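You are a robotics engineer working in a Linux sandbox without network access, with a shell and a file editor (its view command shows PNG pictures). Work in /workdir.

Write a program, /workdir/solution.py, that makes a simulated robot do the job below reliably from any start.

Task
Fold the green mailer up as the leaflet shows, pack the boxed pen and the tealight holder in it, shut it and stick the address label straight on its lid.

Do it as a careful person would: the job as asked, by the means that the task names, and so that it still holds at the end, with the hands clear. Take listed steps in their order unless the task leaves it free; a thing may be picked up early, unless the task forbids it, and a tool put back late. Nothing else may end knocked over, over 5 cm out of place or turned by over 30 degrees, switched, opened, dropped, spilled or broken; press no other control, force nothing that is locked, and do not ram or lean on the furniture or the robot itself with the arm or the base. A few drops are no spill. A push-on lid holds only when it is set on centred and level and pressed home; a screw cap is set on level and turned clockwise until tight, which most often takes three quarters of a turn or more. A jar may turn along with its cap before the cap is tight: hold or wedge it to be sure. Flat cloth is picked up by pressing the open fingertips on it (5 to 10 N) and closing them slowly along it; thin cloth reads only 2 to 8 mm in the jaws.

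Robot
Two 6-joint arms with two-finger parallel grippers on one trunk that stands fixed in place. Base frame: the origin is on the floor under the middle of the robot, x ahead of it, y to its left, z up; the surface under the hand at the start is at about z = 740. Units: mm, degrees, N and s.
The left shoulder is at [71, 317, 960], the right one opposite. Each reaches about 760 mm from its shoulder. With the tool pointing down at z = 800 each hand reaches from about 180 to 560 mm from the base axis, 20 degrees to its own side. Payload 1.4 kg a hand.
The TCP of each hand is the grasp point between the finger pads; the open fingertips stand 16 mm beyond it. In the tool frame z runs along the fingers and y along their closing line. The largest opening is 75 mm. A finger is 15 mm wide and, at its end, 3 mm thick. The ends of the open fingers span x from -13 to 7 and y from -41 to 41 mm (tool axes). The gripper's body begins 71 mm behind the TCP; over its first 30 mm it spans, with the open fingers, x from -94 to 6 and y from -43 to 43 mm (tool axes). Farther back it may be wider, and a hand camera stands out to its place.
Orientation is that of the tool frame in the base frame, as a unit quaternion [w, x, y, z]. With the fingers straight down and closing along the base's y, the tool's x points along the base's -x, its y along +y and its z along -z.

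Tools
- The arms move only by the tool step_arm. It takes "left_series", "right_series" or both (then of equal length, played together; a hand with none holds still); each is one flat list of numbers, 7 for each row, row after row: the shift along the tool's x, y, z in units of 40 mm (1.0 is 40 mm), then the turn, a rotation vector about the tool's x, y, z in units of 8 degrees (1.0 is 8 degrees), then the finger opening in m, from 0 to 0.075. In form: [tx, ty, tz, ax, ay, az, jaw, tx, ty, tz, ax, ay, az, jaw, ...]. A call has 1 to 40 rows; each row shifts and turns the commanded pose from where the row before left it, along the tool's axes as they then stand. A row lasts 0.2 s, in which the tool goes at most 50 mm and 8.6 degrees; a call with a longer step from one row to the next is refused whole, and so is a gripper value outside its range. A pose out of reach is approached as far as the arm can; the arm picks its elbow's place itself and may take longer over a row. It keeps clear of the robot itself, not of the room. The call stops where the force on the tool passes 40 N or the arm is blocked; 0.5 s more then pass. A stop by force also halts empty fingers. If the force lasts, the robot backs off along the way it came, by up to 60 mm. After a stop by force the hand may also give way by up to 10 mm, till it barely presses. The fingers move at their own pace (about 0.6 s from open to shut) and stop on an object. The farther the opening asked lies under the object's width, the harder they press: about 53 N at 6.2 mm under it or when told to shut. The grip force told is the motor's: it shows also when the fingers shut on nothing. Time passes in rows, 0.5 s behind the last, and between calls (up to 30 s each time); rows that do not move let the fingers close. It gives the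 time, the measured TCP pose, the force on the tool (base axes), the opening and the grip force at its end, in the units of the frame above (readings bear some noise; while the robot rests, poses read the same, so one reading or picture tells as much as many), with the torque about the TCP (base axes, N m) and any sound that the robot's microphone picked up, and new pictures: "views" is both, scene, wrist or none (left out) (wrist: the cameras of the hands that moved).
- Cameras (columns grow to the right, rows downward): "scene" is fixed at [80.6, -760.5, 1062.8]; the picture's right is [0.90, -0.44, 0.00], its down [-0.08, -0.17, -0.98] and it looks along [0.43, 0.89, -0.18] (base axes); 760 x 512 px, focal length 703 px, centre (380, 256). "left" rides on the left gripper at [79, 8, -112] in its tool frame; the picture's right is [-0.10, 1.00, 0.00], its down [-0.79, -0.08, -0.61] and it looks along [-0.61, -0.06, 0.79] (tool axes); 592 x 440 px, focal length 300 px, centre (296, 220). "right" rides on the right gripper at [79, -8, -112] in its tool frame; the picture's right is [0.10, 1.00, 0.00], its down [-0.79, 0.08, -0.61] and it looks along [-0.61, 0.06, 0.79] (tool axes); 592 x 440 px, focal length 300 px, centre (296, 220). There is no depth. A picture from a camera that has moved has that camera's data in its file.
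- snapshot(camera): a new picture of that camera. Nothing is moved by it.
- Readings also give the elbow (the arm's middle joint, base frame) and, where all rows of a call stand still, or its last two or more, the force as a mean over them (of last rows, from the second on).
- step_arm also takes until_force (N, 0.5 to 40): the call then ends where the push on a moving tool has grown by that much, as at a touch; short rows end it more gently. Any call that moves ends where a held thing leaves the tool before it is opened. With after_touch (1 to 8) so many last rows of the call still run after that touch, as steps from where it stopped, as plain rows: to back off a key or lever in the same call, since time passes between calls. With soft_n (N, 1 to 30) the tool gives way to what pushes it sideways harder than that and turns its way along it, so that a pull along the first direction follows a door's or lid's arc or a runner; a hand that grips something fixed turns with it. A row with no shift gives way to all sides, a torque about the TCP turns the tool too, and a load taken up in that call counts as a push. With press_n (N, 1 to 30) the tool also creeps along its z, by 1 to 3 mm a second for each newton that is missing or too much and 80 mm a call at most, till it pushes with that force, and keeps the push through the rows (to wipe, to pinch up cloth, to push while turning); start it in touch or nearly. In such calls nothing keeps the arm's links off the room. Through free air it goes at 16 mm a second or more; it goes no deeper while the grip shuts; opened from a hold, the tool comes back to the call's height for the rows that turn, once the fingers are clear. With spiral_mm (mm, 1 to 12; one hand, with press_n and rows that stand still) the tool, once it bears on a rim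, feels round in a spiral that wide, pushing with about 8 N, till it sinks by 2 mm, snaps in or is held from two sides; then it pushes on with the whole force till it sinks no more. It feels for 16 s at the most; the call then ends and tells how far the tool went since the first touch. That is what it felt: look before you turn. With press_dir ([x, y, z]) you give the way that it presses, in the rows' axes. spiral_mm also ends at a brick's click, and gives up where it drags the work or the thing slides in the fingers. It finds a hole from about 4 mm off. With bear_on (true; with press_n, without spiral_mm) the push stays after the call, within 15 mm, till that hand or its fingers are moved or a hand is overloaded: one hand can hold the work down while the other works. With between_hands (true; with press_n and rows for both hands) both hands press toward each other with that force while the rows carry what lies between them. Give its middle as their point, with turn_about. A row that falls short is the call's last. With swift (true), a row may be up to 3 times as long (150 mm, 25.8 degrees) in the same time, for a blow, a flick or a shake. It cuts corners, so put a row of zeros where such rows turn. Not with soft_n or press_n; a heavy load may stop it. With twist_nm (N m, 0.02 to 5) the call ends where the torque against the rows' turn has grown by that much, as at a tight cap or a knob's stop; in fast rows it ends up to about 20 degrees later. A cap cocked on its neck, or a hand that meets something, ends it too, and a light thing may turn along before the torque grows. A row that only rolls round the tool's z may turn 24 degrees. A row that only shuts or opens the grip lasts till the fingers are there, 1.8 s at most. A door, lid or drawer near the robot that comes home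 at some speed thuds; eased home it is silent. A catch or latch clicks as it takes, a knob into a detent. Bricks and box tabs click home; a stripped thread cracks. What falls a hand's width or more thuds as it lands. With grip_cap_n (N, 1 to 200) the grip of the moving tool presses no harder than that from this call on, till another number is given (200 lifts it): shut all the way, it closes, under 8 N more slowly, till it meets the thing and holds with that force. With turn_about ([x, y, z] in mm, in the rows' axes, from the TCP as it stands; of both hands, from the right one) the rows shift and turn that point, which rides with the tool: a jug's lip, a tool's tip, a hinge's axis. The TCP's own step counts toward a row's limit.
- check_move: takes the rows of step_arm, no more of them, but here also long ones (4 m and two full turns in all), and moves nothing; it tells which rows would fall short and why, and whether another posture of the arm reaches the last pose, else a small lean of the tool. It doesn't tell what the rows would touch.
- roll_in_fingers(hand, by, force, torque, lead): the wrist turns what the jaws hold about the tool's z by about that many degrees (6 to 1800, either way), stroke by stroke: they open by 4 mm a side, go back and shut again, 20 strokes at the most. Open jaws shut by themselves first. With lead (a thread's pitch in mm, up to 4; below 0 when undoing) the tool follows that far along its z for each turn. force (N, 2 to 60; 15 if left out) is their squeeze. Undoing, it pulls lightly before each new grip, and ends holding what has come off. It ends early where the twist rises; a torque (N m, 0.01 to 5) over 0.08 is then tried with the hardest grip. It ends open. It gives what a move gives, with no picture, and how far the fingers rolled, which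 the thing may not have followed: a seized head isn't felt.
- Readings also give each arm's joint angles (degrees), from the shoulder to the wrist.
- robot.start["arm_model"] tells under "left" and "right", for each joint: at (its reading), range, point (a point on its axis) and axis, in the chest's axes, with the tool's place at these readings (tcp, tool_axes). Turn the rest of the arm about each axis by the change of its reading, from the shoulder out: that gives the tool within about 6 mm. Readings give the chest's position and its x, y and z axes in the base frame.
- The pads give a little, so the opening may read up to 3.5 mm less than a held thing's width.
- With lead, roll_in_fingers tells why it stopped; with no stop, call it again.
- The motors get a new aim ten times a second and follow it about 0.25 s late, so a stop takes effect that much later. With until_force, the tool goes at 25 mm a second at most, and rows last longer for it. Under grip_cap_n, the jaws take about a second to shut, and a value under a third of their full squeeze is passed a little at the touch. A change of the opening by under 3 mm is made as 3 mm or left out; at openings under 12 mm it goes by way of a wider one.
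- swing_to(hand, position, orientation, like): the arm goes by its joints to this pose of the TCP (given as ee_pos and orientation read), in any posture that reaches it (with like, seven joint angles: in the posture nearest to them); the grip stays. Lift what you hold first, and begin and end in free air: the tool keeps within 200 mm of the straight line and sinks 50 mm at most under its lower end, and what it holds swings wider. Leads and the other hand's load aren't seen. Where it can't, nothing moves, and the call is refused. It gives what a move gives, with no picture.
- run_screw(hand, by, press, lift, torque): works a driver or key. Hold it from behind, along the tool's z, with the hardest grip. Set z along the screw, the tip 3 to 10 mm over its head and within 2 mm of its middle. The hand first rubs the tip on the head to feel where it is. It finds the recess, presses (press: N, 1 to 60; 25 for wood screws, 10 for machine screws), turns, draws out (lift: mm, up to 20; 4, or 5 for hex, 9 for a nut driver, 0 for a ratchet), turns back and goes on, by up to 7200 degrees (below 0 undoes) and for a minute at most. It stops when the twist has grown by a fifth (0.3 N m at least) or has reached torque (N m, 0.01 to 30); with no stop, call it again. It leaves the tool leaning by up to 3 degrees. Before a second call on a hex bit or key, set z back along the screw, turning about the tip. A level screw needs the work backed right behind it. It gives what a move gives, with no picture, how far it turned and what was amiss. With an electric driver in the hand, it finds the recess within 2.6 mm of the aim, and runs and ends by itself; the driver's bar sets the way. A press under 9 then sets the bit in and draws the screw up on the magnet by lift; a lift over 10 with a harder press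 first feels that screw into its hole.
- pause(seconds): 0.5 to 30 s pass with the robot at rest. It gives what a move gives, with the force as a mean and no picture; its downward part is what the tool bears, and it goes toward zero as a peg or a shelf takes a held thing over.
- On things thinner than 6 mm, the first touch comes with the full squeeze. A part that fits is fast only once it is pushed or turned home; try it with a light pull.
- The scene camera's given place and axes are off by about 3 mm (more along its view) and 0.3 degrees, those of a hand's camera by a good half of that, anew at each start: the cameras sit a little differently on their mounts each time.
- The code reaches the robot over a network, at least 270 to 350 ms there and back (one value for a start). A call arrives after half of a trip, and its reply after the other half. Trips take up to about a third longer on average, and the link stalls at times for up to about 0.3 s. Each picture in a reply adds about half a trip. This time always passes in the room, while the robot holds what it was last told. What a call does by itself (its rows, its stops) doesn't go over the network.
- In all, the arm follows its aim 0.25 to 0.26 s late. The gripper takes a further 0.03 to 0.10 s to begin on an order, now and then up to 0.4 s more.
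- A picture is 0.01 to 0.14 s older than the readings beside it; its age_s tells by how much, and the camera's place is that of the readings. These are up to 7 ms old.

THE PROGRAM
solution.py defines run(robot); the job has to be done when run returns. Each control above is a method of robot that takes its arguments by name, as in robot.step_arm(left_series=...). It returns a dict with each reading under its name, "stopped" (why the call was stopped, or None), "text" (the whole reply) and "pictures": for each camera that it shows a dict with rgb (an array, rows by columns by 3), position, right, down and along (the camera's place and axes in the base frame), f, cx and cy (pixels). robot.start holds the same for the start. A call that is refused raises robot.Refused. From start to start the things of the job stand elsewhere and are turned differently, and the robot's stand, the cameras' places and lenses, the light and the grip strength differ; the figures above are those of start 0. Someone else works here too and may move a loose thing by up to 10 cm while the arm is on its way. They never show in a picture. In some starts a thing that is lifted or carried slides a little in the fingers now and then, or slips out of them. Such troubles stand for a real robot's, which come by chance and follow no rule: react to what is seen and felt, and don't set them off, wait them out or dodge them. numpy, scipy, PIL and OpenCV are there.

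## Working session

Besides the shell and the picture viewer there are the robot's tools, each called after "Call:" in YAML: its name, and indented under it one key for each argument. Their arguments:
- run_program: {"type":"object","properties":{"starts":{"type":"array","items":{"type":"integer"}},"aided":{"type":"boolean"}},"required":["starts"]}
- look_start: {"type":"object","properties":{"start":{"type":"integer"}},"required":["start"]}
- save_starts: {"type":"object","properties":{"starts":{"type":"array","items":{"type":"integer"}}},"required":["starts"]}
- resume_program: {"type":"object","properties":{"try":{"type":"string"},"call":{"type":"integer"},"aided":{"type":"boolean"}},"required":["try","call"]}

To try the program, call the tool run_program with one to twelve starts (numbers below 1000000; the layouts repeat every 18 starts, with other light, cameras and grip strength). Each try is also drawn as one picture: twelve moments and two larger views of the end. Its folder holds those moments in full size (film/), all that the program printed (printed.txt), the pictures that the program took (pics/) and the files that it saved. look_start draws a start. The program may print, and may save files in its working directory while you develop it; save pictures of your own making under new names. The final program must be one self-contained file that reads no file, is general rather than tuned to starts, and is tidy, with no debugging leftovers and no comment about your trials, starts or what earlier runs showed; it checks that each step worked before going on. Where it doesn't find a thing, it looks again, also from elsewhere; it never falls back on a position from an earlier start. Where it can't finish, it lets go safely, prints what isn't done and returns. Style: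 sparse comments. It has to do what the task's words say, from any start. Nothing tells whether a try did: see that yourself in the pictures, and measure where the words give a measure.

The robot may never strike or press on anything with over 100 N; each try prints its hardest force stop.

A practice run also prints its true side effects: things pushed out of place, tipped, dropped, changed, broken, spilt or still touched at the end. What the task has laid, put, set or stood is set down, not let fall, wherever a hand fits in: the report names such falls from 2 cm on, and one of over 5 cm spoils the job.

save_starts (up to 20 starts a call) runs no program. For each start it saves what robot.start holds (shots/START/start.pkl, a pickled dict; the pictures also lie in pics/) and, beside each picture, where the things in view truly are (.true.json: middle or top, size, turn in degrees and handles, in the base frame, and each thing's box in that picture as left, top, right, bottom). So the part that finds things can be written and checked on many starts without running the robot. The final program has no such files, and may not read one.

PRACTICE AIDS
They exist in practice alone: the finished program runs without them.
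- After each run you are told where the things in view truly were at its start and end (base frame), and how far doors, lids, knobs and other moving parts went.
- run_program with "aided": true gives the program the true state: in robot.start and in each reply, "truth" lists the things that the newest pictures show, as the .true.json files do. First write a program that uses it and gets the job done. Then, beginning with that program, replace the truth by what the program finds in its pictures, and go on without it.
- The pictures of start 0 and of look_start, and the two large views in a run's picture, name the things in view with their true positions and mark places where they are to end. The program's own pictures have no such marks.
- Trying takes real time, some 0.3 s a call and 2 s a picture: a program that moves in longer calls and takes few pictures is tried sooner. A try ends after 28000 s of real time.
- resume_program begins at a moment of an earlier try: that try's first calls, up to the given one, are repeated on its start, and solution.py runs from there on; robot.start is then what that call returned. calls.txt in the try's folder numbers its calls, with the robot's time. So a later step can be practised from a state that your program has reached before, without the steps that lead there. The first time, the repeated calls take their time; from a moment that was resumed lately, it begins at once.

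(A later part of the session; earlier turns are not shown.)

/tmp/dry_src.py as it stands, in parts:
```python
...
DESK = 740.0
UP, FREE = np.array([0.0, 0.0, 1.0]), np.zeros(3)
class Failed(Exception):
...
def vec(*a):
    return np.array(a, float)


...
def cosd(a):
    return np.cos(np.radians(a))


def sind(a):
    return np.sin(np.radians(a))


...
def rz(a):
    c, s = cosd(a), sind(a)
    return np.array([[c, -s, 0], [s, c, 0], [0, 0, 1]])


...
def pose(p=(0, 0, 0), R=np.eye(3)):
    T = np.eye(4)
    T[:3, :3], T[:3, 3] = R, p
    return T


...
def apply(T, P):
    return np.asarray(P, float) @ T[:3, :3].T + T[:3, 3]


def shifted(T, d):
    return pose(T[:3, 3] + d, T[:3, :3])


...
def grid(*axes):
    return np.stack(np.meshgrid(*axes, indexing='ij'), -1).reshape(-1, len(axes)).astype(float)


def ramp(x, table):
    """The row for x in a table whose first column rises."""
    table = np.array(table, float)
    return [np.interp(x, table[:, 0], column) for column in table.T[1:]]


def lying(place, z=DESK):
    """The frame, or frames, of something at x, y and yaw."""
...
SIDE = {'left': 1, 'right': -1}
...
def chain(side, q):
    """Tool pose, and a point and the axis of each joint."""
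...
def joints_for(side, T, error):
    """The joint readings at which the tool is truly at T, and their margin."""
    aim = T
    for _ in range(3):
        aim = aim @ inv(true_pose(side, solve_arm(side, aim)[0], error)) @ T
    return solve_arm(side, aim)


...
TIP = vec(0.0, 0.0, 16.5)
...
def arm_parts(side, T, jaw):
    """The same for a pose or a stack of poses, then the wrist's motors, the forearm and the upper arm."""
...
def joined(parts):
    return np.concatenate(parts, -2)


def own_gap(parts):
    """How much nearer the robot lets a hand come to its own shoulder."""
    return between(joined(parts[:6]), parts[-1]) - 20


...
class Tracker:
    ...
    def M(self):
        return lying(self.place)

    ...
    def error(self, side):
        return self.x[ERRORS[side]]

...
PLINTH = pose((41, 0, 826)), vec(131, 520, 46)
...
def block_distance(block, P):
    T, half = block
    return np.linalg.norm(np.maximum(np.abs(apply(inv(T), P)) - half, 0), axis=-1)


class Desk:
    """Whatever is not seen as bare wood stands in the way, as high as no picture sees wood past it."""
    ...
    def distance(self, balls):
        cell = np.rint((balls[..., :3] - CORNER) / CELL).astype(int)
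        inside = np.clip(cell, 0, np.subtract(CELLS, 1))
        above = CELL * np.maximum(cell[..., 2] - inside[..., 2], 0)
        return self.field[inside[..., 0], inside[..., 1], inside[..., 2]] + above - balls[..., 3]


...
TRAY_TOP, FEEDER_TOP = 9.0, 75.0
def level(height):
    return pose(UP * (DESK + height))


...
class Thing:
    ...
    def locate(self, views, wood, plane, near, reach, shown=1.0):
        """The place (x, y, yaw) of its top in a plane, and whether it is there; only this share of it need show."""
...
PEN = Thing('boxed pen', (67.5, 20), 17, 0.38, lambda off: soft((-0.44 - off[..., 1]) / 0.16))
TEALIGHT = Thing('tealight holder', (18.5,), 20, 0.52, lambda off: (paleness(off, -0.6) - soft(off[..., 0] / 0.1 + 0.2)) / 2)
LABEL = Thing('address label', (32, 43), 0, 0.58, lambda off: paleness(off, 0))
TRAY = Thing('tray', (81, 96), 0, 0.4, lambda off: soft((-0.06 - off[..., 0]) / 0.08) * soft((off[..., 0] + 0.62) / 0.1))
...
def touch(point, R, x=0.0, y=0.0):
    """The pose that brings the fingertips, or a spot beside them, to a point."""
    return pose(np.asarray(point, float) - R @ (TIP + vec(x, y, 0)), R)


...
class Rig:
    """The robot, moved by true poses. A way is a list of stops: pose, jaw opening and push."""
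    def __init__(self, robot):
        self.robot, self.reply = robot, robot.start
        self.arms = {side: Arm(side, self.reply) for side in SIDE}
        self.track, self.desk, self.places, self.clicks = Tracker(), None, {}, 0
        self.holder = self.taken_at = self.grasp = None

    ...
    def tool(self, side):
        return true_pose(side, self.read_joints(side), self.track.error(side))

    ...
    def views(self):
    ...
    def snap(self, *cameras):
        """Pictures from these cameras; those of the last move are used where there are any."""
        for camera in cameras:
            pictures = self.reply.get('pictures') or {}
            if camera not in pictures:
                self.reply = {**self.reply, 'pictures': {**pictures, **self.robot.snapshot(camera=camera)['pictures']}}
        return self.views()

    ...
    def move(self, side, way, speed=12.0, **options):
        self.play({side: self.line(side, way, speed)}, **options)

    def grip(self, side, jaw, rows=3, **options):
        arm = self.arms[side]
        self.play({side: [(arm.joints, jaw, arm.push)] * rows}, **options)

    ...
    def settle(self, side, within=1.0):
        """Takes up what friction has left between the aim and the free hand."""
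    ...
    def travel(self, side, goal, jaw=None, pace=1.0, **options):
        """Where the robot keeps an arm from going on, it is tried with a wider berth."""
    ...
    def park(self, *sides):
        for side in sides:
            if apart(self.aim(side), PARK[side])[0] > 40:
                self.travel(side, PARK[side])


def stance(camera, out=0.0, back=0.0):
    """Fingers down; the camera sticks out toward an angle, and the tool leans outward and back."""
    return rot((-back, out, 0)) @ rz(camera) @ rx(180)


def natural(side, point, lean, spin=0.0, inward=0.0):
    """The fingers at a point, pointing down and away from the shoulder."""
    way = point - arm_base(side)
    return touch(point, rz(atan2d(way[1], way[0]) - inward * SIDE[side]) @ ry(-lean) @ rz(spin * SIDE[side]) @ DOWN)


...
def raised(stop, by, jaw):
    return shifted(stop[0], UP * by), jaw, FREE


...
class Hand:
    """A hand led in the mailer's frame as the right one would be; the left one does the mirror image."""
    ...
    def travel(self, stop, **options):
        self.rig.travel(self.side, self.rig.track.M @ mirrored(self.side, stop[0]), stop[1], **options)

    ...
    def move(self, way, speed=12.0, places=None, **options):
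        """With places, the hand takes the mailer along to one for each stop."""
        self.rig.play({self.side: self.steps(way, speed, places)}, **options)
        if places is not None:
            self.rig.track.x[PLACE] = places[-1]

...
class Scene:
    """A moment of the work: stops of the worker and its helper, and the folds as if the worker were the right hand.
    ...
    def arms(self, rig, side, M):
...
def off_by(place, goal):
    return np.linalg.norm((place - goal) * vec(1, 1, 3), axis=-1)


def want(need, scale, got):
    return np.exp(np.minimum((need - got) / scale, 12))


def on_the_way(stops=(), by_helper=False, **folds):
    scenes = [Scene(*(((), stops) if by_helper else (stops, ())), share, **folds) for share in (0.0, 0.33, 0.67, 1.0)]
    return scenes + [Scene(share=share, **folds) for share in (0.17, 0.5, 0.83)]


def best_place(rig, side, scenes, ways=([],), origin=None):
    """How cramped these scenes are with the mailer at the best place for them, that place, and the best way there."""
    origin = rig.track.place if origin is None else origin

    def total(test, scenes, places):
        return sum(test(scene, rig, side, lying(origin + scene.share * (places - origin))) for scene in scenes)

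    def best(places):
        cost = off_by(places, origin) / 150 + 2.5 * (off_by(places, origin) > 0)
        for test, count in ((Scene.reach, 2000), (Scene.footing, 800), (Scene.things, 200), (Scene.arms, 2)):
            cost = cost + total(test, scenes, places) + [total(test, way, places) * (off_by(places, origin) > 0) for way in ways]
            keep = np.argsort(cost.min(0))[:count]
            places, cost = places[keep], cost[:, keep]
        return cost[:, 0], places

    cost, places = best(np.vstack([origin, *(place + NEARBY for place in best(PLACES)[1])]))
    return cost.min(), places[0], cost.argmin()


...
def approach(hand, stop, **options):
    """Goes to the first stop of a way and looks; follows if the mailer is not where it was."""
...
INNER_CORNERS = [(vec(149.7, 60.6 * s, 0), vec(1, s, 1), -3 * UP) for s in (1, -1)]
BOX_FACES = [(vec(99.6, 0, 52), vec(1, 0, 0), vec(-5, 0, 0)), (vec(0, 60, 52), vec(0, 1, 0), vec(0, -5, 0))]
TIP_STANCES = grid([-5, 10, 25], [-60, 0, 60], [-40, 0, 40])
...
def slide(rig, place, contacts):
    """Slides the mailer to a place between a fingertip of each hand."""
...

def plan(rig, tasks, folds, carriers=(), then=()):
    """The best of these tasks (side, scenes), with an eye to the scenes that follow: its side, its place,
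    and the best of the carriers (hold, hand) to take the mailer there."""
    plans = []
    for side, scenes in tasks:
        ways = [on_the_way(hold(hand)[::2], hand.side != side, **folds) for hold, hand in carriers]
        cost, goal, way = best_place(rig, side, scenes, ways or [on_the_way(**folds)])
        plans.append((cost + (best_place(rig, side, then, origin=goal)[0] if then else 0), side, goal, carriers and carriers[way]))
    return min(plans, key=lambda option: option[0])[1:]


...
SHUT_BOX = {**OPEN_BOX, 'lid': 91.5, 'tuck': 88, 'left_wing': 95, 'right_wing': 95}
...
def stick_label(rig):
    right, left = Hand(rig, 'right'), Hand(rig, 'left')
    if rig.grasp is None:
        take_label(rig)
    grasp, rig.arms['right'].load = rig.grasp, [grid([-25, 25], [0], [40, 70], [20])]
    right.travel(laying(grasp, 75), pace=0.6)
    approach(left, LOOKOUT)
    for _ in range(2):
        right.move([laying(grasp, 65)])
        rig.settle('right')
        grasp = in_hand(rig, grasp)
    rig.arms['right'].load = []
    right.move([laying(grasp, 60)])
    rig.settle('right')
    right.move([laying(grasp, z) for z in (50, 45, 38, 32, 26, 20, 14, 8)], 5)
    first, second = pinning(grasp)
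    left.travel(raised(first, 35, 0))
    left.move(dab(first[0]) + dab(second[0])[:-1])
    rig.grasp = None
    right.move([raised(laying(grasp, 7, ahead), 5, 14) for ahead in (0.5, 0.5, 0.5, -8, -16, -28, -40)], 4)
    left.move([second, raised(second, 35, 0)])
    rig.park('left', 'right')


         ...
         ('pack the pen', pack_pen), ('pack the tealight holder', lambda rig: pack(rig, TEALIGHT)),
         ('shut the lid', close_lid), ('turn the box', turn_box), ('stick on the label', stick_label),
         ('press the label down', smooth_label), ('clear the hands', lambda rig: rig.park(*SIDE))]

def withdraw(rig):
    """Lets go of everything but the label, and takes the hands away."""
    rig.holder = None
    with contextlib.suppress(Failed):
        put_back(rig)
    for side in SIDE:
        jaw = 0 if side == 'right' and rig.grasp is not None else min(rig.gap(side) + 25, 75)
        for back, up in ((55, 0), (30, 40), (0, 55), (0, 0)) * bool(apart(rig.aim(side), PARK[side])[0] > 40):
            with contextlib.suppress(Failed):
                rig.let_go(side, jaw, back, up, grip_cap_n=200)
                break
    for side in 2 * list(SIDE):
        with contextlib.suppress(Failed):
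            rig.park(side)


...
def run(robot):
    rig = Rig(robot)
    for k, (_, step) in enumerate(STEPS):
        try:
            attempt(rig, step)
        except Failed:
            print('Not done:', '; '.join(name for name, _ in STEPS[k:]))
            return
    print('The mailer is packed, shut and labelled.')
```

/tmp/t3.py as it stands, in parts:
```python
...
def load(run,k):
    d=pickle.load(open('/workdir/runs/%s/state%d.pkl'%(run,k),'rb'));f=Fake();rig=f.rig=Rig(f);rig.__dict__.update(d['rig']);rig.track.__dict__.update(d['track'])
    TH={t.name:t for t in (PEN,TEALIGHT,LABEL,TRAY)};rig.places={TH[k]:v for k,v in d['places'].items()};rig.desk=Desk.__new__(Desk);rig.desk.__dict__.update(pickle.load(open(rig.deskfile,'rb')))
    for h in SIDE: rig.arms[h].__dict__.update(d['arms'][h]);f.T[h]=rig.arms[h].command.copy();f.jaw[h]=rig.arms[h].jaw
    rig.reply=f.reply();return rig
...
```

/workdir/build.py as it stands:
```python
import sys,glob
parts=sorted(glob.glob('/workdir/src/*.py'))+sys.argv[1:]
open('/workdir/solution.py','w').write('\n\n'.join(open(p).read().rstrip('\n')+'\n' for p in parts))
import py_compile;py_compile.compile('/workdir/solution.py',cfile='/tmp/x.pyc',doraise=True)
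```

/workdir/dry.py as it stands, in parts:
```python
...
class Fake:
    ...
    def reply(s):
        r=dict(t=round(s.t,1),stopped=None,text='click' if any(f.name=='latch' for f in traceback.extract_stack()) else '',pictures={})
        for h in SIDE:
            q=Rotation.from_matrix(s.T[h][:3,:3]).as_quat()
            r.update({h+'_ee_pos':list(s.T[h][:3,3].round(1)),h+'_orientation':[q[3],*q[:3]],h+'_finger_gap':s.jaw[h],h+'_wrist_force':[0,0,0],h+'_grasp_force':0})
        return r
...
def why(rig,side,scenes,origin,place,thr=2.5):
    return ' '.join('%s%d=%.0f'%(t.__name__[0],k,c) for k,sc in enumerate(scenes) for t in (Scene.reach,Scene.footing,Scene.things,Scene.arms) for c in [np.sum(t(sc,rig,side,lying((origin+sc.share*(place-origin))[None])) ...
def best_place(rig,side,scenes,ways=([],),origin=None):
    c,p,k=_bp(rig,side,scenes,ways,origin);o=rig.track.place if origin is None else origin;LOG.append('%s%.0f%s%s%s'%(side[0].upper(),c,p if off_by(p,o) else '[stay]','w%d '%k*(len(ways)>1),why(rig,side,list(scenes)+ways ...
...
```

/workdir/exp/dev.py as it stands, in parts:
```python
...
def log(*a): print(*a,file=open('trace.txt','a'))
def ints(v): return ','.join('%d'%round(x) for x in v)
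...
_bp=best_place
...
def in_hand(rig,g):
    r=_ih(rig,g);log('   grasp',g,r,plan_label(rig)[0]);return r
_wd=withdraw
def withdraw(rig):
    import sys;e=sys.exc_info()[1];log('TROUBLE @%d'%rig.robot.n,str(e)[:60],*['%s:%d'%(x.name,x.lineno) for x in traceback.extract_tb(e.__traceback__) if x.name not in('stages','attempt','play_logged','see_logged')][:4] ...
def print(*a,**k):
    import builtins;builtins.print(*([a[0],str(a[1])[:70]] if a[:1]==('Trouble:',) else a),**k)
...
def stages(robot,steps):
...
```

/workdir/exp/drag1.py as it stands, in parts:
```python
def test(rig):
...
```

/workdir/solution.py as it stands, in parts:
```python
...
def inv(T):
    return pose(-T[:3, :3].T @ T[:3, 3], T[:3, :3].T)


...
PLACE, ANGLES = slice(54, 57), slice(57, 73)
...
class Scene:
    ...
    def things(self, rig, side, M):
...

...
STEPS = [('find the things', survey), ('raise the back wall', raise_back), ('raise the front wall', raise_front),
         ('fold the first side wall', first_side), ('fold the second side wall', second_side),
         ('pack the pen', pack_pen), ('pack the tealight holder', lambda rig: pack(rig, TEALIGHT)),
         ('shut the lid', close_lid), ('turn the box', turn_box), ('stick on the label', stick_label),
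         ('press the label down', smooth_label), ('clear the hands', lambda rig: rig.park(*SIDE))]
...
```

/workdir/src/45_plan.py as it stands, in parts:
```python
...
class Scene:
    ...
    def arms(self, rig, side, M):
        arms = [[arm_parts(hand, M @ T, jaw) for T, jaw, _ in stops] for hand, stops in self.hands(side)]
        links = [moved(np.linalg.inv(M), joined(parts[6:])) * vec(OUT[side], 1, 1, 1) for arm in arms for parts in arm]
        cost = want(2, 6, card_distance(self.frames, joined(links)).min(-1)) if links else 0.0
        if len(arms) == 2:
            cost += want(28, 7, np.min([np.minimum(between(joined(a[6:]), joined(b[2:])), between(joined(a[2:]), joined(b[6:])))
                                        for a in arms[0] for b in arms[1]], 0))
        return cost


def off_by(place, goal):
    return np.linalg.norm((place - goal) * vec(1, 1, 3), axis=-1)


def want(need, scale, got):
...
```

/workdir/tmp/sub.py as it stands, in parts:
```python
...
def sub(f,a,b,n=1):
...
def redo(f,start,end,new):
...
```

View /tmp/m.png

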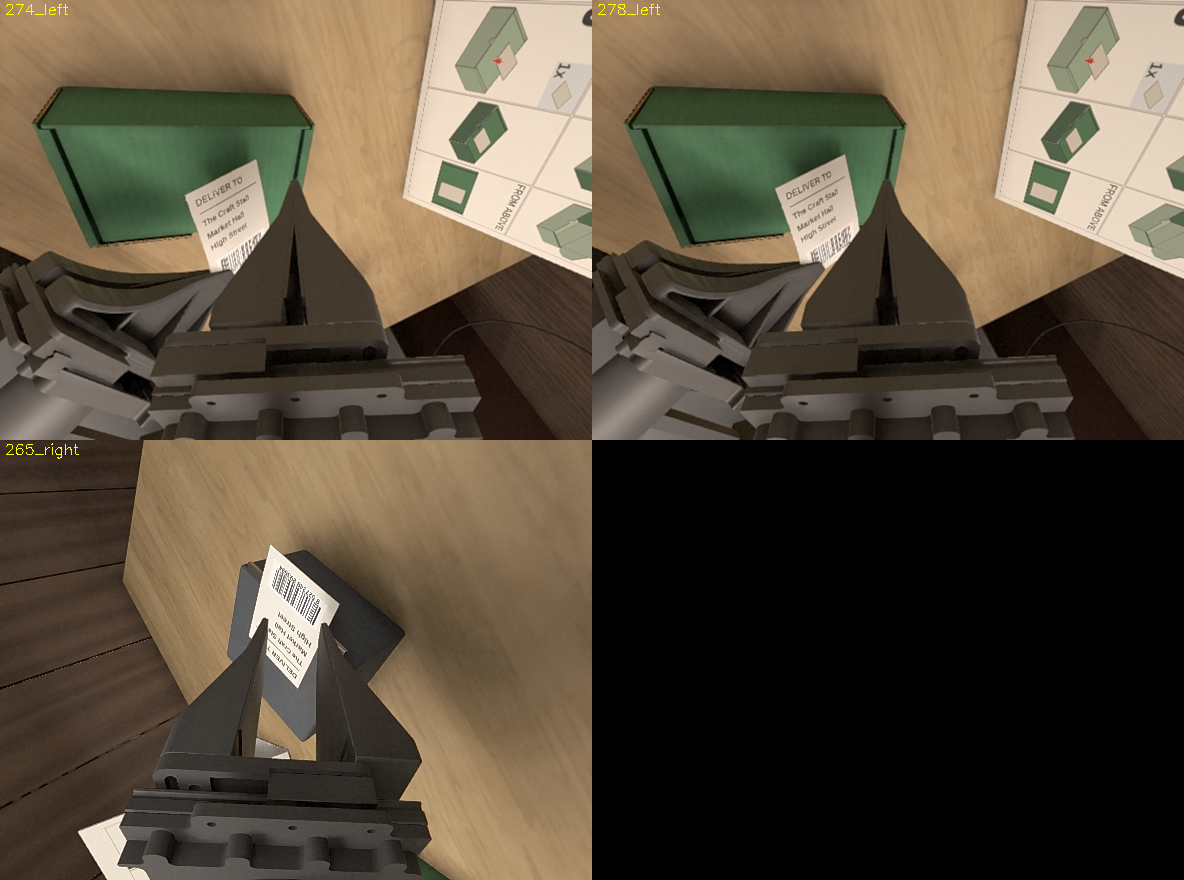

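```bash
cd /workdir && cp -r src old/src_ctx_n3 && cat > src/80_label.py <<'E'
# ---------------------------------------------------------------- the label
# Label frame: u to the right of its text, v to the top. A grasp is (u, v) of the fingertips and their heading, left of v.

LABEL_SPOT = pose((19, 0, 69.5))
LOOKOUT = touch((35, 5, 190), stance(-55, 16, -4)), 0, FREE
LAYING, DROOP = 32, 8
PEELING = ((2, 12), (8, 35), (10, 90))


def heading(angle):
    return vec(-sind(angle), cosd(angle), 0)


def slanting(angle, slope):
    z, x = heading(angle) * cosd(slope) - UP * sind(slope), heading(angle + 90)
    return np.c_[x, np.cross(z, x), z]


def laying(grasp, z, ahead=0.5, jaw=0.0):
    """The label's far corner touches first and stays, while the hand sinks."""
    tips, way = vec(*grasp[:2], 0), heading(grasp[2])
    length = vec(32, 43, 0) @ np.abs(way) - tips @ way
    ahead += length - np.sqrt(length ** 2 - min(z, length * sind(LAYING + DROOP)) ** 2)
    return LABEL_SPOT @ touch(tips + z * UP + ahead * way, slanting(grasp[2], LAYING)), jaw, FREE


def pinning(grasp):
    """Two stops at which the left hand holds the label down."""
    points = ramp(grasp[2], [(15, -5, 32, 0, 14), (70, -17, 28, -13, 8), (115, -23, -28, -21, -8)])
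    return [(touch(apply(LABEL_SPOT, (u, v, 0)) * vec(-1, 1, 1), stance(-55, 14, -6)), 0, FREE) for u, v in (points[:2], points[2:])]


def dab(T):
    return [(shifted(T, UP * z), 0, -down * UP) for z, down in ((12, 0), (6, 0), (3, 0), (1, 3), (1, 6), (3, 1), (12, 0))]


def corner_grasp(angle, slope):
    """Where the label's free end can be pinched with the lower finger clear of the feeder."""
    return vec(13, -28 - 0.43 * max(angle - 62, 0) * cosd(slope) / sind(slope), angle)


def at_feeder(rig, slant, ahead, z, jaw=26):
    point = vec(*corner_grasp(*slant)[:2], 3 + z) + ahead * heading(min(slant[0], 90))
    return lying(rig.places[LABEL], DESK + FEEDER_TOP) @ touch(point, slanting(*slant)), jaw, FREE


def plan_label(rig, berth=0.0):
    """The heading and slope at which the right hand best takes the label."""
    def cost(slant):
        T = np.array([at_feeder(rig, slant, *at)[0] for at in ((-27, 35), (-27, 0), (0, 0), (10, 90))])
        joints, margins = zip(*(joints_for('right', P, rig.track.error('right')) for P in T))
        read = arm_parts('right', np.array([chain('right', q)[0] for q in joints]), 26)
        balls = joined(read[:-1])
        body = min((block_distance(PLINTH, balls[..., :3]) - balls[..., 3]).min(), own_gap(read).min())
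        room = rig.desk.distance(joined(arm_parts('right', T, 26)[2:-1])).min()
        return (want(12, 5, min(margins)) + want(12 + berth, 5, body) + want(5, 5, room) + want(-37, 3, corner_grasp(*slant)[1])
                + abs(slant[0] - 55) / 50 + abs(slant[1] - 45) / 10)

    return min(grid(np.arange(15, 106, 7.5), [45, 50, 56, 62]), key=cost)


def label_scenes(rig):
    grasp = corner_grasp(*plan_label(rig))
    return [Scene([laying(grasp + (0, 0, off), z) for off in (-10, 10) for z in (75, 8)], [LOOKOUT], **SHUT_BOX),
            Scene([laying(grasp, 8), laying(grasp, 7, -40)], pinning(grasp) + [raised(pinning(grasp)[0], 35, 0)], **SHUT_BOX)]


def on_feeder(rig, reach):
    before = rig.places[LABEL]
    place, found = LABEL.locate(rig.views(), rig.desk.wood, level(FEEDER_TOP), before, reach)
    if found:
        rig.places[LABEL] = vec(*place[:2], before[2] + (place[2] - before[2] + 90) % 180 - 90)
    return found


def take_label(rig):
    """Pinches the label's free end and peels it off the feeder."""
    berth = 0
    for _ in range(7):
        before, slant = rig.places[LABEL], plan_label(rig, berth)
        rig.travel('right', at_feeder(rig, slant, -27, 35)[0], 26, views='both')
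        if not on_feeder(rig, 130):
            rig.travel('right', natural('right', vec(*np.maximum(before[:2], (330, -500)), 980), 5), 75, views='both')
            on_feeder(rig, 200)
        elif np.linalg.norm(rig.places[LABEL] - before) < 12:
            try:
                rig.move('right', [at_feeder(rig, slant, -27, 0)])
                rig.settle('right')
                rig.move('right', [at_feeder(rig, slant, 0, 0)], 5)
            except FellShort:
                berth += 6
                rig.move('right', [at_feeder(rig, slant, -27, z) for z in (5, 35)])
                continue
            rig.grip('right', 0)
            rig.slant = slant
            rig.move('right', [at_feeder(rig, slant, *at, 0) for at in PEELING], 5, views='wrist')
            if not on_feeder(rig, 15):
                rig.arms['right'].load = [grid([-50, 0], [0], [30, 60], [22])]
                return
            rig.slant = None
    raise Failed('the label could not be taken from its feeder')


def return_label(rig):
    """Lays a label that is still in the hand back on its feeder."""
    rig.travel('right', at_feeder(rig, rig.slant, *PEELING[-1])[0], 0, pace=0.6)
    rig.move('right', [at_feeder(rig, rig.slant, *at, 0) for at in (*PEELING[1::-1], (0, 0))], 5)
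    rig.move('right', [at_feeder(rig, rig.slant, *at) for at in ((0, 0), (0, 0), (-27, 0), (-27, 35))], 5)
    rig.slant, rig.arms['right'].load = None, []


def in_hand(rig, grasp):
    """Measures how the label lies between the fingers."""
    T = rig.tool('right') @ pose(TIP)
    across, ahead = -T[:3, 0], cosd(DROOP) * T[:3, 2] - sind(DROOP) * T[:3, 1] * np.sign(T[2, 1])
    plane = pose(T[:3, 3], np.c_[across, ahead, np.cross(across, ahead)])
    place, found = LABEL.locate([view for view in rig.snap('left') if view.name == 'left'], rig.desk.wood, plane,
                                rz(-grasp[2]) @ -vec(*grasp[:2], 0), 30, 0.6)
    if not found:
        raise Failed('the label is not seen in the hand')
    angle = grasp[2] + (90 - place[2] - grasp[2]) % 180 - 90
    return vec(*(rz(angle) @ -vec(*place[:2], 0))[:2], angle)


def stick_label(rig):
    right, left = Hand(rig, 'right'), Hand(rig, 'left')
    if rig.slant is None:
        rig.park(*SIDE)
        slide(rig, plan(rig, [('right', label_scenes(rig))], SHUT_BOX, bother=12)[1], BOX_ENDS)
        rig.park('left')
        take_label(rig)
    grasp = corner_grasp(*rig.slant)
    right.travel(laying(grasp, 75), pace=0.6)
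    approach(left, LOOKOUT)
    for _ in range(2):
        right.move([laying(grasp, 65)])
        rig.settle('right')
        grasp = in_hand(rig, grasp)
    right.move([laying(grasp, 60)])
    rig.settle('right')
    rig.slant, rig.arms['right'].load = None, []
    right.move([laying(grasp, z) for z in (50, 45, 38, 32, 26, 20, 14, 8)], 5)
    first, second = pinning(grasp)
    left.travel(raised(first, 35, 0))
    left.move(dab(first[0]) + dab(second[0])[:-2], 8)
    right.move([raised(laying(grasp, 7, ahead), 5, 14) for ahead in (0.5, 0.5, 0.5, -8, -16, -28, -40)], 4)
    left.move([second, raised(second, 35, 0)])
    rig.park('right')


def on_the_lid(rig):
    """The label's place on the lid, if it is there."""
    approach(Hand(rig, 'left'), raised(LOOKOUT, -20, 60))
    return LABEL.locate([view for view in rig.views() if view.name == 'left'], rig.desk.wood,
                        rig.track.M @ LABEL_SPOT, (0, 0), 50)


def label(rig):
    place, found = on_the_lid(rig) if rig.slant is None and rig.labelling else (None, False)
    if not found:
        rig.labelling = True
        stick_label(rig)
        place, found = on_the_lid(rig)
    if not found:
        raise Failed('the label is not on the lid')
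    askew = (place[2] + 90) % 180 - 90
    points = apply(rig.track.M @ LABEL_SPOT @ lying((*place[:2], askew), 0), grid([-23, 0, 23], [35, 12, -12, -35], [0]))
    rig.travel('left', natural('left', points[0] + UP * 30, 14), 0)
    for row in points.reshape(3, 4, 3):
        rig.move('left', [stop for point in row for stop in dab(natural('left', point, 14))], 10)
    rig.move('left', [(natural('left', points[5] + UP * 120, 14), 0, FREE)], 25)
    if abs(askew) > 6:
        print(f'Not done well: the label is {abs(askew):.0f} degrees askew')
E
cat > /tmp/e.py <<'E'
exec(open('tmp/sub.py').read())
sub('40_',"self.holder = self.taken_at = self.grasp = None","self.holder = self.taken_at = self.slant = self.labelling = None")
sub('45_',"def best_place(rig, side, scenes, ways=([],), origin=None):","def best_place(rig, side, scenes, ways=([],), origin=None, bother=2.5):")
sub('45_',"+ 2.5 * (off_by(places, origin) > 0)","+ bother * (off_by(places, origin) > 0)")
sub('55_',"BOX_FACES = [(vec(99.6, 0, 52), vec(1, 0, 0), vec(-5, 0, 0)), (vec(0, 60, 52), vec(0, 1, 0), vec(0, -5, 0))]","BOX_ENDS = [(vec(99.6, 0, 52), vec(1, 0, 0), vec(-8, 0, 0))]")
sub('55_',"def plan(rig, tasks, folds, carriers=(), then=()):","def plan(rig, tasks, folds, carriers=(), then=(), bother=2.5):")
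sub('55_',"ways or [on_the_way(**folds)])","ways or [on_the_way(**folds)], bother=bother)")
sub('90_',"""('shut the lid', close_lid), ('turn the box', turn_box), ('stick on the label', stick_label),
         ('press the label down', smooth_label), ('clear""","""('shut the lid', close_lid), ('stick on the label', label), ('clear""")
sub('90_',"rig.grasp is not None","rig.slant is not None")
sub('90_',"rig.grasp is None","rig.slant is None")
sub('90_',"""        except Failed:
            print('Not done:'""","""        except Failed:
            with contextlib.suppress(Failed):
                if rig.slant is not None:
                    return_label(rig)
            withdraw(rig)
            print('Not done:'""")
E
python3 /tmp/e.py; cat tmp/sub.py; sed -i "s/log('   grasp',g,r,plan_label(rig)\[0\])/log('   grasp',g,r,rig.slant)/" exp/dev.py; cat /tmp/t3.py; cat dry.py | head -60
```

```text
import glob as _g
def _f(f): return f if '/' in f else _g.glob('/workdir/src/'+f+'*')[0]
def sub(f,a,b,n=1):
    f=_f(f);s=open(f).read();assert s.count(a)>=1,(f,a);open(f,'w').write(s.replace(a,b) if n==0 else s.replace(a,b,n))
def redo(f,start,end,new):
    f=_f(f);s=open(f).read();i=s.index(start);j=s.index(end,i+1) if end else len(s);open(f,'w').write(s[:i]+new+s[j:])
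import sys
sys.argv=['x']
exec(open('/workdir/dry.py').read().split("if __name__")[0])
np.set_printoptions(precision=1)
def load(run,k):
    d=pickle.load(open('/workdir/runs/%s/state%d.pkl'%(run,k),'rb'));f=Fake();rig=f.rig=Rig(f);rig.__dict__.update(d['rig']);rig.track.__dict__.update(d['track'])
    TH={t.name:t for t in (PEN,TEALIGHT,LABEL,TRAY)};rig.places={TH[k]:v for k,v in d['places'].items()};rig.desk=Desk.__new__(Desk);rig.desk.__dict__.update(pickle.load(open(rig.deskfile,'rb')))
    for h in SIDE: rig.arms[h].__dict__.update(d['arms'][h]);f.T[h]=rig.arms[h].command.copy();f.jaw[h]=rig.arms[h].jaw
    rig.reply=f.reply();return rig
if __name__=='__main__':
  for s in (1,2,4,6,8,11,13,15):
    rig=load('090_start%d'%s,1);o=[]
    for h in SIDE:
        T=natural(h,vec(280,150*SIDE[h],760),20);q=joints_for(h,T,rig.track.error(h))[0];o.append(apply(chain(h,q)[0],(0,0,-90))-apply(T,(0,0,-90)))
    print(s,*o)
  rig=load('090_start4',9);slant,g=plan_label(rig);print(slant)
  P=rig.route('right',at_feeder(rig,slant,-30,35)[0],26)
  for a,b in zip(P[:-1],P[1:]):
    for q in np.linspace(a,b,7):
        o=[]
        for T in (true_pose('right',q,rig.track.error('right')),chain('right',q)[0]):
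            o.append(min(((block_distance(PLINTH,p[:,:3])-p[:,3]).min().round(),NAMES[i]) for i,p in enumerate(arm_parts('right',T,26))))
        print(q,T[:3,3],*o)
"""dry.py starts... : runs the stages on a perfect, blind robot with saved desk maps (reach / clearance check)."""
import sys,pickle,os,time,traceback
sys.path.insert(0,'/workdir')
src='\n\n'.join(open('/workdir/src/'+f).read() for f in sorted(os.listdir('/workdir/src')) if f.endswith('.py'));open('/tmp/dry_src.py','w').write(src)
exec(compile(src,'/tmp/dry_src.py','exec'))
np.set_printoptions(precision=0,suppress=True,linewidth=200)
NAMES=('f+','f-','body','wrist','boom','cam','motor','link','link2','fore','upper')
class Fake:
    Refused=RuntimeError
    def __init__(s):
        s.T={h:PARK[h].copy() for h in SIDE};s.jaw={h:75. for h in SIDE};s.t=0;s.start=s.reply();s.n=0;s.clear()
    def clear(s): s.low=(99,'');s.thing=(99,'');s.arms=(99,'');s.card=(99,'')
    def reply(s):
        r=dict(t=round(s.t,1),stopped=None,text='click' if any(f.name=='latch' for f in traceback.extract_stack()) else '',pictures={})
        for h in SIDE:
            q=Rotation.from_matrix(s.T[h][:3,:3]).as_quat()
            r.update({h+'_ee_pos':list(s.T[h][:3,3].round(1)),h+'_orientation':[q[3],*q[:3]],h+'_finger_gap':s.jaw[h],h+'_wrist_force':[0,0,0],h+'_grasp_force':0})
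        return r
    def step_arm(s,**k):
        st=[f for f in traceback.extract_stack() if f.filename=='/tmp/dry_src.py' and f.name not in('play','move','travel','grip','settle')];st=[f for f in st if f.name!='approach'];w='%s:%d'%(st[-1].name,st[-1].lineno)
        A={h:np.reshape(k[h+'_series'],(-1,7)) for h in SIDE if h+'_series' in k};n=len(list(A.values())[0]);s.n+=1
        for i in range(n):
            for h in A:
                r=A[h][i]
                if np.linalg.norm(r[:3])*40>50 or np.linalg.norm(r[3:6])*8>8.6: print('ROW TOO LONG',w,r*100)
                s.T[h]=s.T[h]@pose(r[:3]*40,rot(r[3:6]*8));s.jaw[h]=r[6]*1000;s.low=min(s.low,(solve_arm(h,s.T[h])[1],h[0]+w))
            if i%2==0 or i==n-1:
                P={h:arm_parts(h,true_pose(h,s.rig.arms[h].joints,np.zeros(24)) if i==n-1 else s.T[h],s.jaw[h]) for h in SIDE}
                for h in A:
                    for j in range(2,10):
                        s.thing=min(s.thing,(s.rig.desk.distance(P[h][j]).min(),h[0]+NAMES[j]+' '+w+str(P[h][j][s.rig.desk.distance(P[h][j]).argmin(),:3])+'row%d/%d'%(i,n)))
                g=between(joined(P['left'][2:]),joined(P['right'][2:]))
                if g<min(s.arms[0],30): s.arms=min((between(a,b),NAMES[i+2]+'-'+NAMES[j+2]+' '+w) for i,a in enumerate(P['left'][2:]) for j,b in enumerate(P['right'][2:]))
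        s.t+=.2*n+1;return s.reply()
    def snapshot(s,**k): return s.reply()
def see(rig,folds=None,*a,**k):
    for n,v in (folds or {}).items(): rig.track.expect(n,v,2)
spot=lambda *a:True;in_hand=lambda rig,g:g;Hand.check_hold=lambda *a:None;Rig.views=lambda s:[];Rig.snap=lambda s,*a:[];Rig.settle=lambda *a:None
_gap=Rig.gap
def gap(s,h):
    f=sys._getframe(1);return f.f_locals['width'] if f.f_code.co_name=='take' else 7 if f.f_code.co_name=='hem' else _gap(s,h)
Rig.gap=gap
LABEL.locate=lambda v,w,p,near,r:(near.copy(),True)
_bp=best_place;LOG=[]
def why(rig,side,scenes,origin,place,thr=2.5):
    return ' '.join('%s%d=%.0f'%(t.__name__[0],k,c) for k,sc in enumerate(scenes) for t in (Scene.reach,Scene.footing,Scene.things,Scene.arms) for c in [np.sum(t(sc,rig,side,lying((origin+sc.share*(place-origin))[None])))] if c>thr)
def best_place(rig,side,scenes,ways=([],),origin=None):
    c,p,k=_bp(rig,side,scenes,ways,origin);o=rig.track.place if origin is None else origin;LOG.append('%s%.0f%s%s%s'%(side[0].upper(),c,p if off_by(p,o) else '[stay]','w%d '%k*(len(ways)>1),why(rig,side,list(scenes)+ways[k]*bool(off_by(p,o)),o,p)));return c,p,k
def world(s):
    d,t,th,pl=pickle.load(open('/workdir/tmp/desk%d.pkl'%s,'rb'));f=Fake();rig=f.rig=Rig(f);rig.track.x[PLACE]=t['x'][PLACE];rig.desk=Desk.__new__(Desk);rig.desk.__dict__.update(d)
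    rig.places={k:pl[k.name] for k in (PEN,TEALIGHT,LABEL,TRAY)};return f,rig
if __name__=='__main__':
  V='-v' in sys.argv
  for s in [int(a) for a in sys.argv[1:] if a[0]!='-']:
    f,rig=world(s);print('start',s,rig.track.place,'edge',rig.desk.edge);t0=time.time()
    FROM=[a[2:] for a in sys.argv if a[:2]=='--']
    if FROM:
        rig.track.x[PLACE]=max(400,rig.desk.edge+90),40,-85
        for n,v in SHUT_BOX.items(): rig.track.expect(n,v,2)
    for name,fn in STEPS[1:] if not FROM else STEPS[int(FROM[0]):]:
```

```bash
cd /workdir && cat > exp/lab.py <<'E'
def lab_test(rig):
    rig.robot.stage=9
    log('label',rig.places[LABEL],'true',rig.robot.things['address label']['centre'],rig.robot.things['address label']['yaw'],'slant',plan_label(rig))
    rig.park('left');take_label(rig)
    rig.track.x[PLACE]=400,0,-90
    right, left = Hand(rig, 'right'), Hand(rig, 'left');grasp=corner_grasp(*rig.slant)
    right.travel(laying(grasp, 75), pace=0.6);left.travel(LOOKOUT)
    for _ in range(2):
        right.move([laying(grasp, 65)]);rig.settle('right');grasp=in_hand(rig,grasp)
    rig.snap('scene')
    t=rig.robot.things['address label'];log('  truth',ints(apply(inv(rig.track.M),t['centre'])),t['yaw'],t.get('tilt'))
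    rig.park('left');return_label(rig);rig.park('right');rig.snap('scene');t=rig.robot.things['address label'];log('  back',t['centre'],t['yaw'],t.get('tilt'))
def attempt(rig,f): f(rig)
def run(robot): stages(robot,[STEPS[0],('lab',lab_test)])
E
python3 build.py exp/dev.py exp/lab.py && python3 -c "
import ast;ast.parse(open('solution.py').read())" && cat > /tmp/t4.py <<'E'
exec(open('/tmp/t3.py').read().split("if __name__")[0])
for s,k in ((4,8),(5,8),(8,8),(13,8),(15,8),(17,8),(0,8)):
    try: rig=load('093_start%d'%s,k)
    except Exception as e: print(s,e);continue
    rig.slant=None;t=time.time();sl=plan_label(rig);sc=label_scenes(rig)
    print(s,rig.track.place,sl,corner_grasp(*sl),'%.1fs'%(time.time()-t),why(rig,'right',sc,rig.track.place,rig.track.place,0.7),_bp(rig,'right',sc))
E
python3 /tmp/t4.py
```

```text
Traceback (most recent call last):
  File "/tmp/t4.py", line 1, in <module>
    exec(open('/tmp/t3.py').read().split("if __name__")[0])
    ~~~~^^^^^^^^^^^^^^^^^^^^^^^^^^^^^^^^^^^^^^^^^^^^^^^^^^^
  File "<string>", line 3
    exec(open('/workdir/dry.py').read().split("
                                              ^
SyntaxError: unterminated string literal (detected at line 3)
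```

```bash
cd /workdir && cat > tmp/ld.py <<'E'
import sys
ARGS=sys.argv[1:];sys.argv=['x']
exec(open('/workdir/dry.py').read().split("if __name"+"__")[0])
np.set_printoptions(precision=1)
def load(run,k):
    d=pickle.load(open('/workdir/runs/%s/state%d.pkl'%(run,k),'rb'));f=Fake();rig=f.rig=Rig(f);rig.__dict__.update(d['rig']);rig.track.__dict__.update(d['track'])
    TH={t.name:t for t in (PEN,TEALIGHT,LABEL,TRAY)};rig.places={TH[k]:v for k,v in d['places'].items()};rig.desk=Desk.__new__(Desk);rig.desk.__dict__.update(pickle.load(open(rig.deskfile,'rb')))
    for h in SIDE: rig.arms[h].__dict__.update(d['arms'][h]);f.T[h]=rig.arms[h].command.copy();f.jaw[h]=rig.arms[h].jaw
    rig.reply=f.reply();return rig
E
sed -i 's/^def best_place(rig,side,scenes,ways=(\[\],),origin=None):/def best_place(rig,side,scenes,ways=([],),origin=None,**kw):/; s/c,p,k=_bp(rig,side,scenes,ways,origin)/c,p,k=_bp(rig,side,scenes,ways,origin,**kw)/' dry.py
sed -i '1s/.*/exec(open("tmp\/ld.py").read())/' /tmp/t4.py; python3 /tmp/t4.py
```

```text
4 [404.8  76.8 -73.7] [52.5 45. ] [ 13.  -28.   52.5] 0.5s  (np.float64(0.09777855639466736), array([404.8,  76.8, -73.7]), np.int64(0))
5 [398.9  86.5 -78.2] [45. 45.] [ 13. -28.  45.] 0.5s  (np.float64(0.21827577448480445), array([398.9,  86.5, -78.2]), np.int64(0))
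8 [390.7  66.  -80.4] [97.5 62. ] [ 13.  -36.1  97.5] 0.5s  (np.float64(0.21923243916595528), array([390.7,  66. , -80.4]), np.int64(0))
13 [376.2 -19.2 -94.2] [15. 45.] [ 13. -28.  15.] 0.5s r0=199 t0=1 r1=42 t1=29 (np.float64(3.793848328817691), array([393., -20., -40.]), np.int64(0))
15 [384.6  65.1 -81.3] [82.5 50. ] [ 13.  -35.4  82.5] 0.4s  (np.float64(0.14816078229621987), array([384.6,  65.1, -81.3]), np.int64(0))
17 [426.6  44.2 -82.6] [52.5 45. ] [ 13.  -28.   52.5] 0.5s  (np.float64(0.408144975459069), array([426.6,  44.2, -82.6]), np.int64(0))
0 [393.7  78.3 -78.7] [52.5 45. ] [ 13.  -28.   52.5] 0.8s  (np.float64(0.15523803080845136), array([393.7,  78.3, -78.7]), np.int64(0))
```

```bash
cd /workdir && cat > /tmp/e.py <<'E'
exec(open('tmp/sub.py').read())
redo('80_',"def plan_label","def on_feeder",'''def plan_label(rig, berth=0.0):
    """The heading and slope at which the right hand best takes the label and lays it on the lid."""
    def cost(slant):
        T, grasp = np.array([at_feeder(rig, slant, *at)[0] for at in ((-27, 35), (-27, 0), (0, 0), (10, 90))]), corner_grasp(*slant)
        joints, margins = zip(*(joints_for('right', P, rig.track.error('right')) for P in T))
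        read = arm_parts('right', np.array([chain('right', q)[0] for q in joints]), 26)
        balls = joined(read[:-1])
        body = min((block_distance(PLINTH, balls[..., :3]) - balls[..., 3]).min(), own_gap(read).min())
        room = rig.desk.distance(joined(arm_parts('right', T, 26)[2:-1])).min()
        at_box = Scene([laying(grasp + (0, 0, off), *at) for off in (-9, 9) for at in ((75,), (7, -40))], [LOOKOUT], **SHUT_BOX)
        return (want(12, 5, min(margins)) + want(12 + berth, 5, body) + want(5, 5, room) + want(-37, 3, grasp[1])
                + at_box.cramped(rig, 'right') + abs(slant[0] - 55) / 50 + abs(slant[1] - 45) / 10)

    return min(grid(np.arange(15, 106, 7.5), [45, 50, 56, 62]), key=cost)


''')
sub('80_',"""        rig.park(*SIDE)
        slide(rig, plan(rig, [('right', label_scenes(rig))], SHUT_BOX, bother=12)[1], BOX_ENDS)
        rig.park('left')
""","""        rig.park('left')
""")
sub('45_',"""        return cost


def off_by""","""        return cost

    def cramped(self, rig, side):
        return sum(test(rig, side, rig.track.M[None])[0] for test in (self.reach, self.things, self.arms))


def off_by""")
sub('45_',"def best_place(rig, side, scenes, ways=([],), origin=None, bother=2.5):","def best_place(rig, side, scenes, ways=([],), origin=None):")
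sub('45_',"+ bother * (off_by(places, origin) > 0)","+ 2.5 * (off_by(places, origin) > 0)")
sub('55_',"def plan(rig, tasks, folds, carriers=(), then=(), bother=2.5):","def plan(rig, tasks, folds, carriers=(), then=()):")
sub('55_',", bother=bother)",")")
E
python3 /tmp/e.py; cat > /tmp/t4.py <<'E'
exec(open("tmp/ld.py").read())
for s,k in ((4,8),(5,8),(8,8),(13,8),(15,8),(17,8),(0,8)):
    rig=load('093_start%d'%s,k)
    rig.slant=None;t=time.time();sl=plan_label(rig)
    print(s,rig.track.place,sl,corner_grasp(*sl),'%.1fs'%(time.time()-t))
E
python3 /tmp/t4.py; sed -i "s/^    rig.robot.stage=9/    rig.robot.stage=9;rig.track.x[PLACE]=400,0,-90/" exp/lab.py; python3 build.py exp/dev.py exp/lab.py
```

```text
4 [404.8  76.8 -73.7] [52.5 45. ] [ 13.  -28.   52.5] 0.6s
5 [398.9  86.5 -78.2] [45. 45.] [ 13. -28.  45.] 0.6s
8 [390.7  66.  -80.4] [97.5 62. ] [ 13.  -36.1  97.5] 0.5s
13 [376.2 -19.2 -94.2] [75. 62.] [ 13. -31.  75.] 0.6s
15 [384.6  65.1 -81.3] [82.5 50. ] [ 13.  -35.4  82.5] 0.5s
17 [426.6  44.2 -82.6] [60. 45.] [ 13. -28.  60.] 0.5s
0 [393.7  78.3 -78.7] [60. 45.] [ 13. -28.  60.] 0.5s
```

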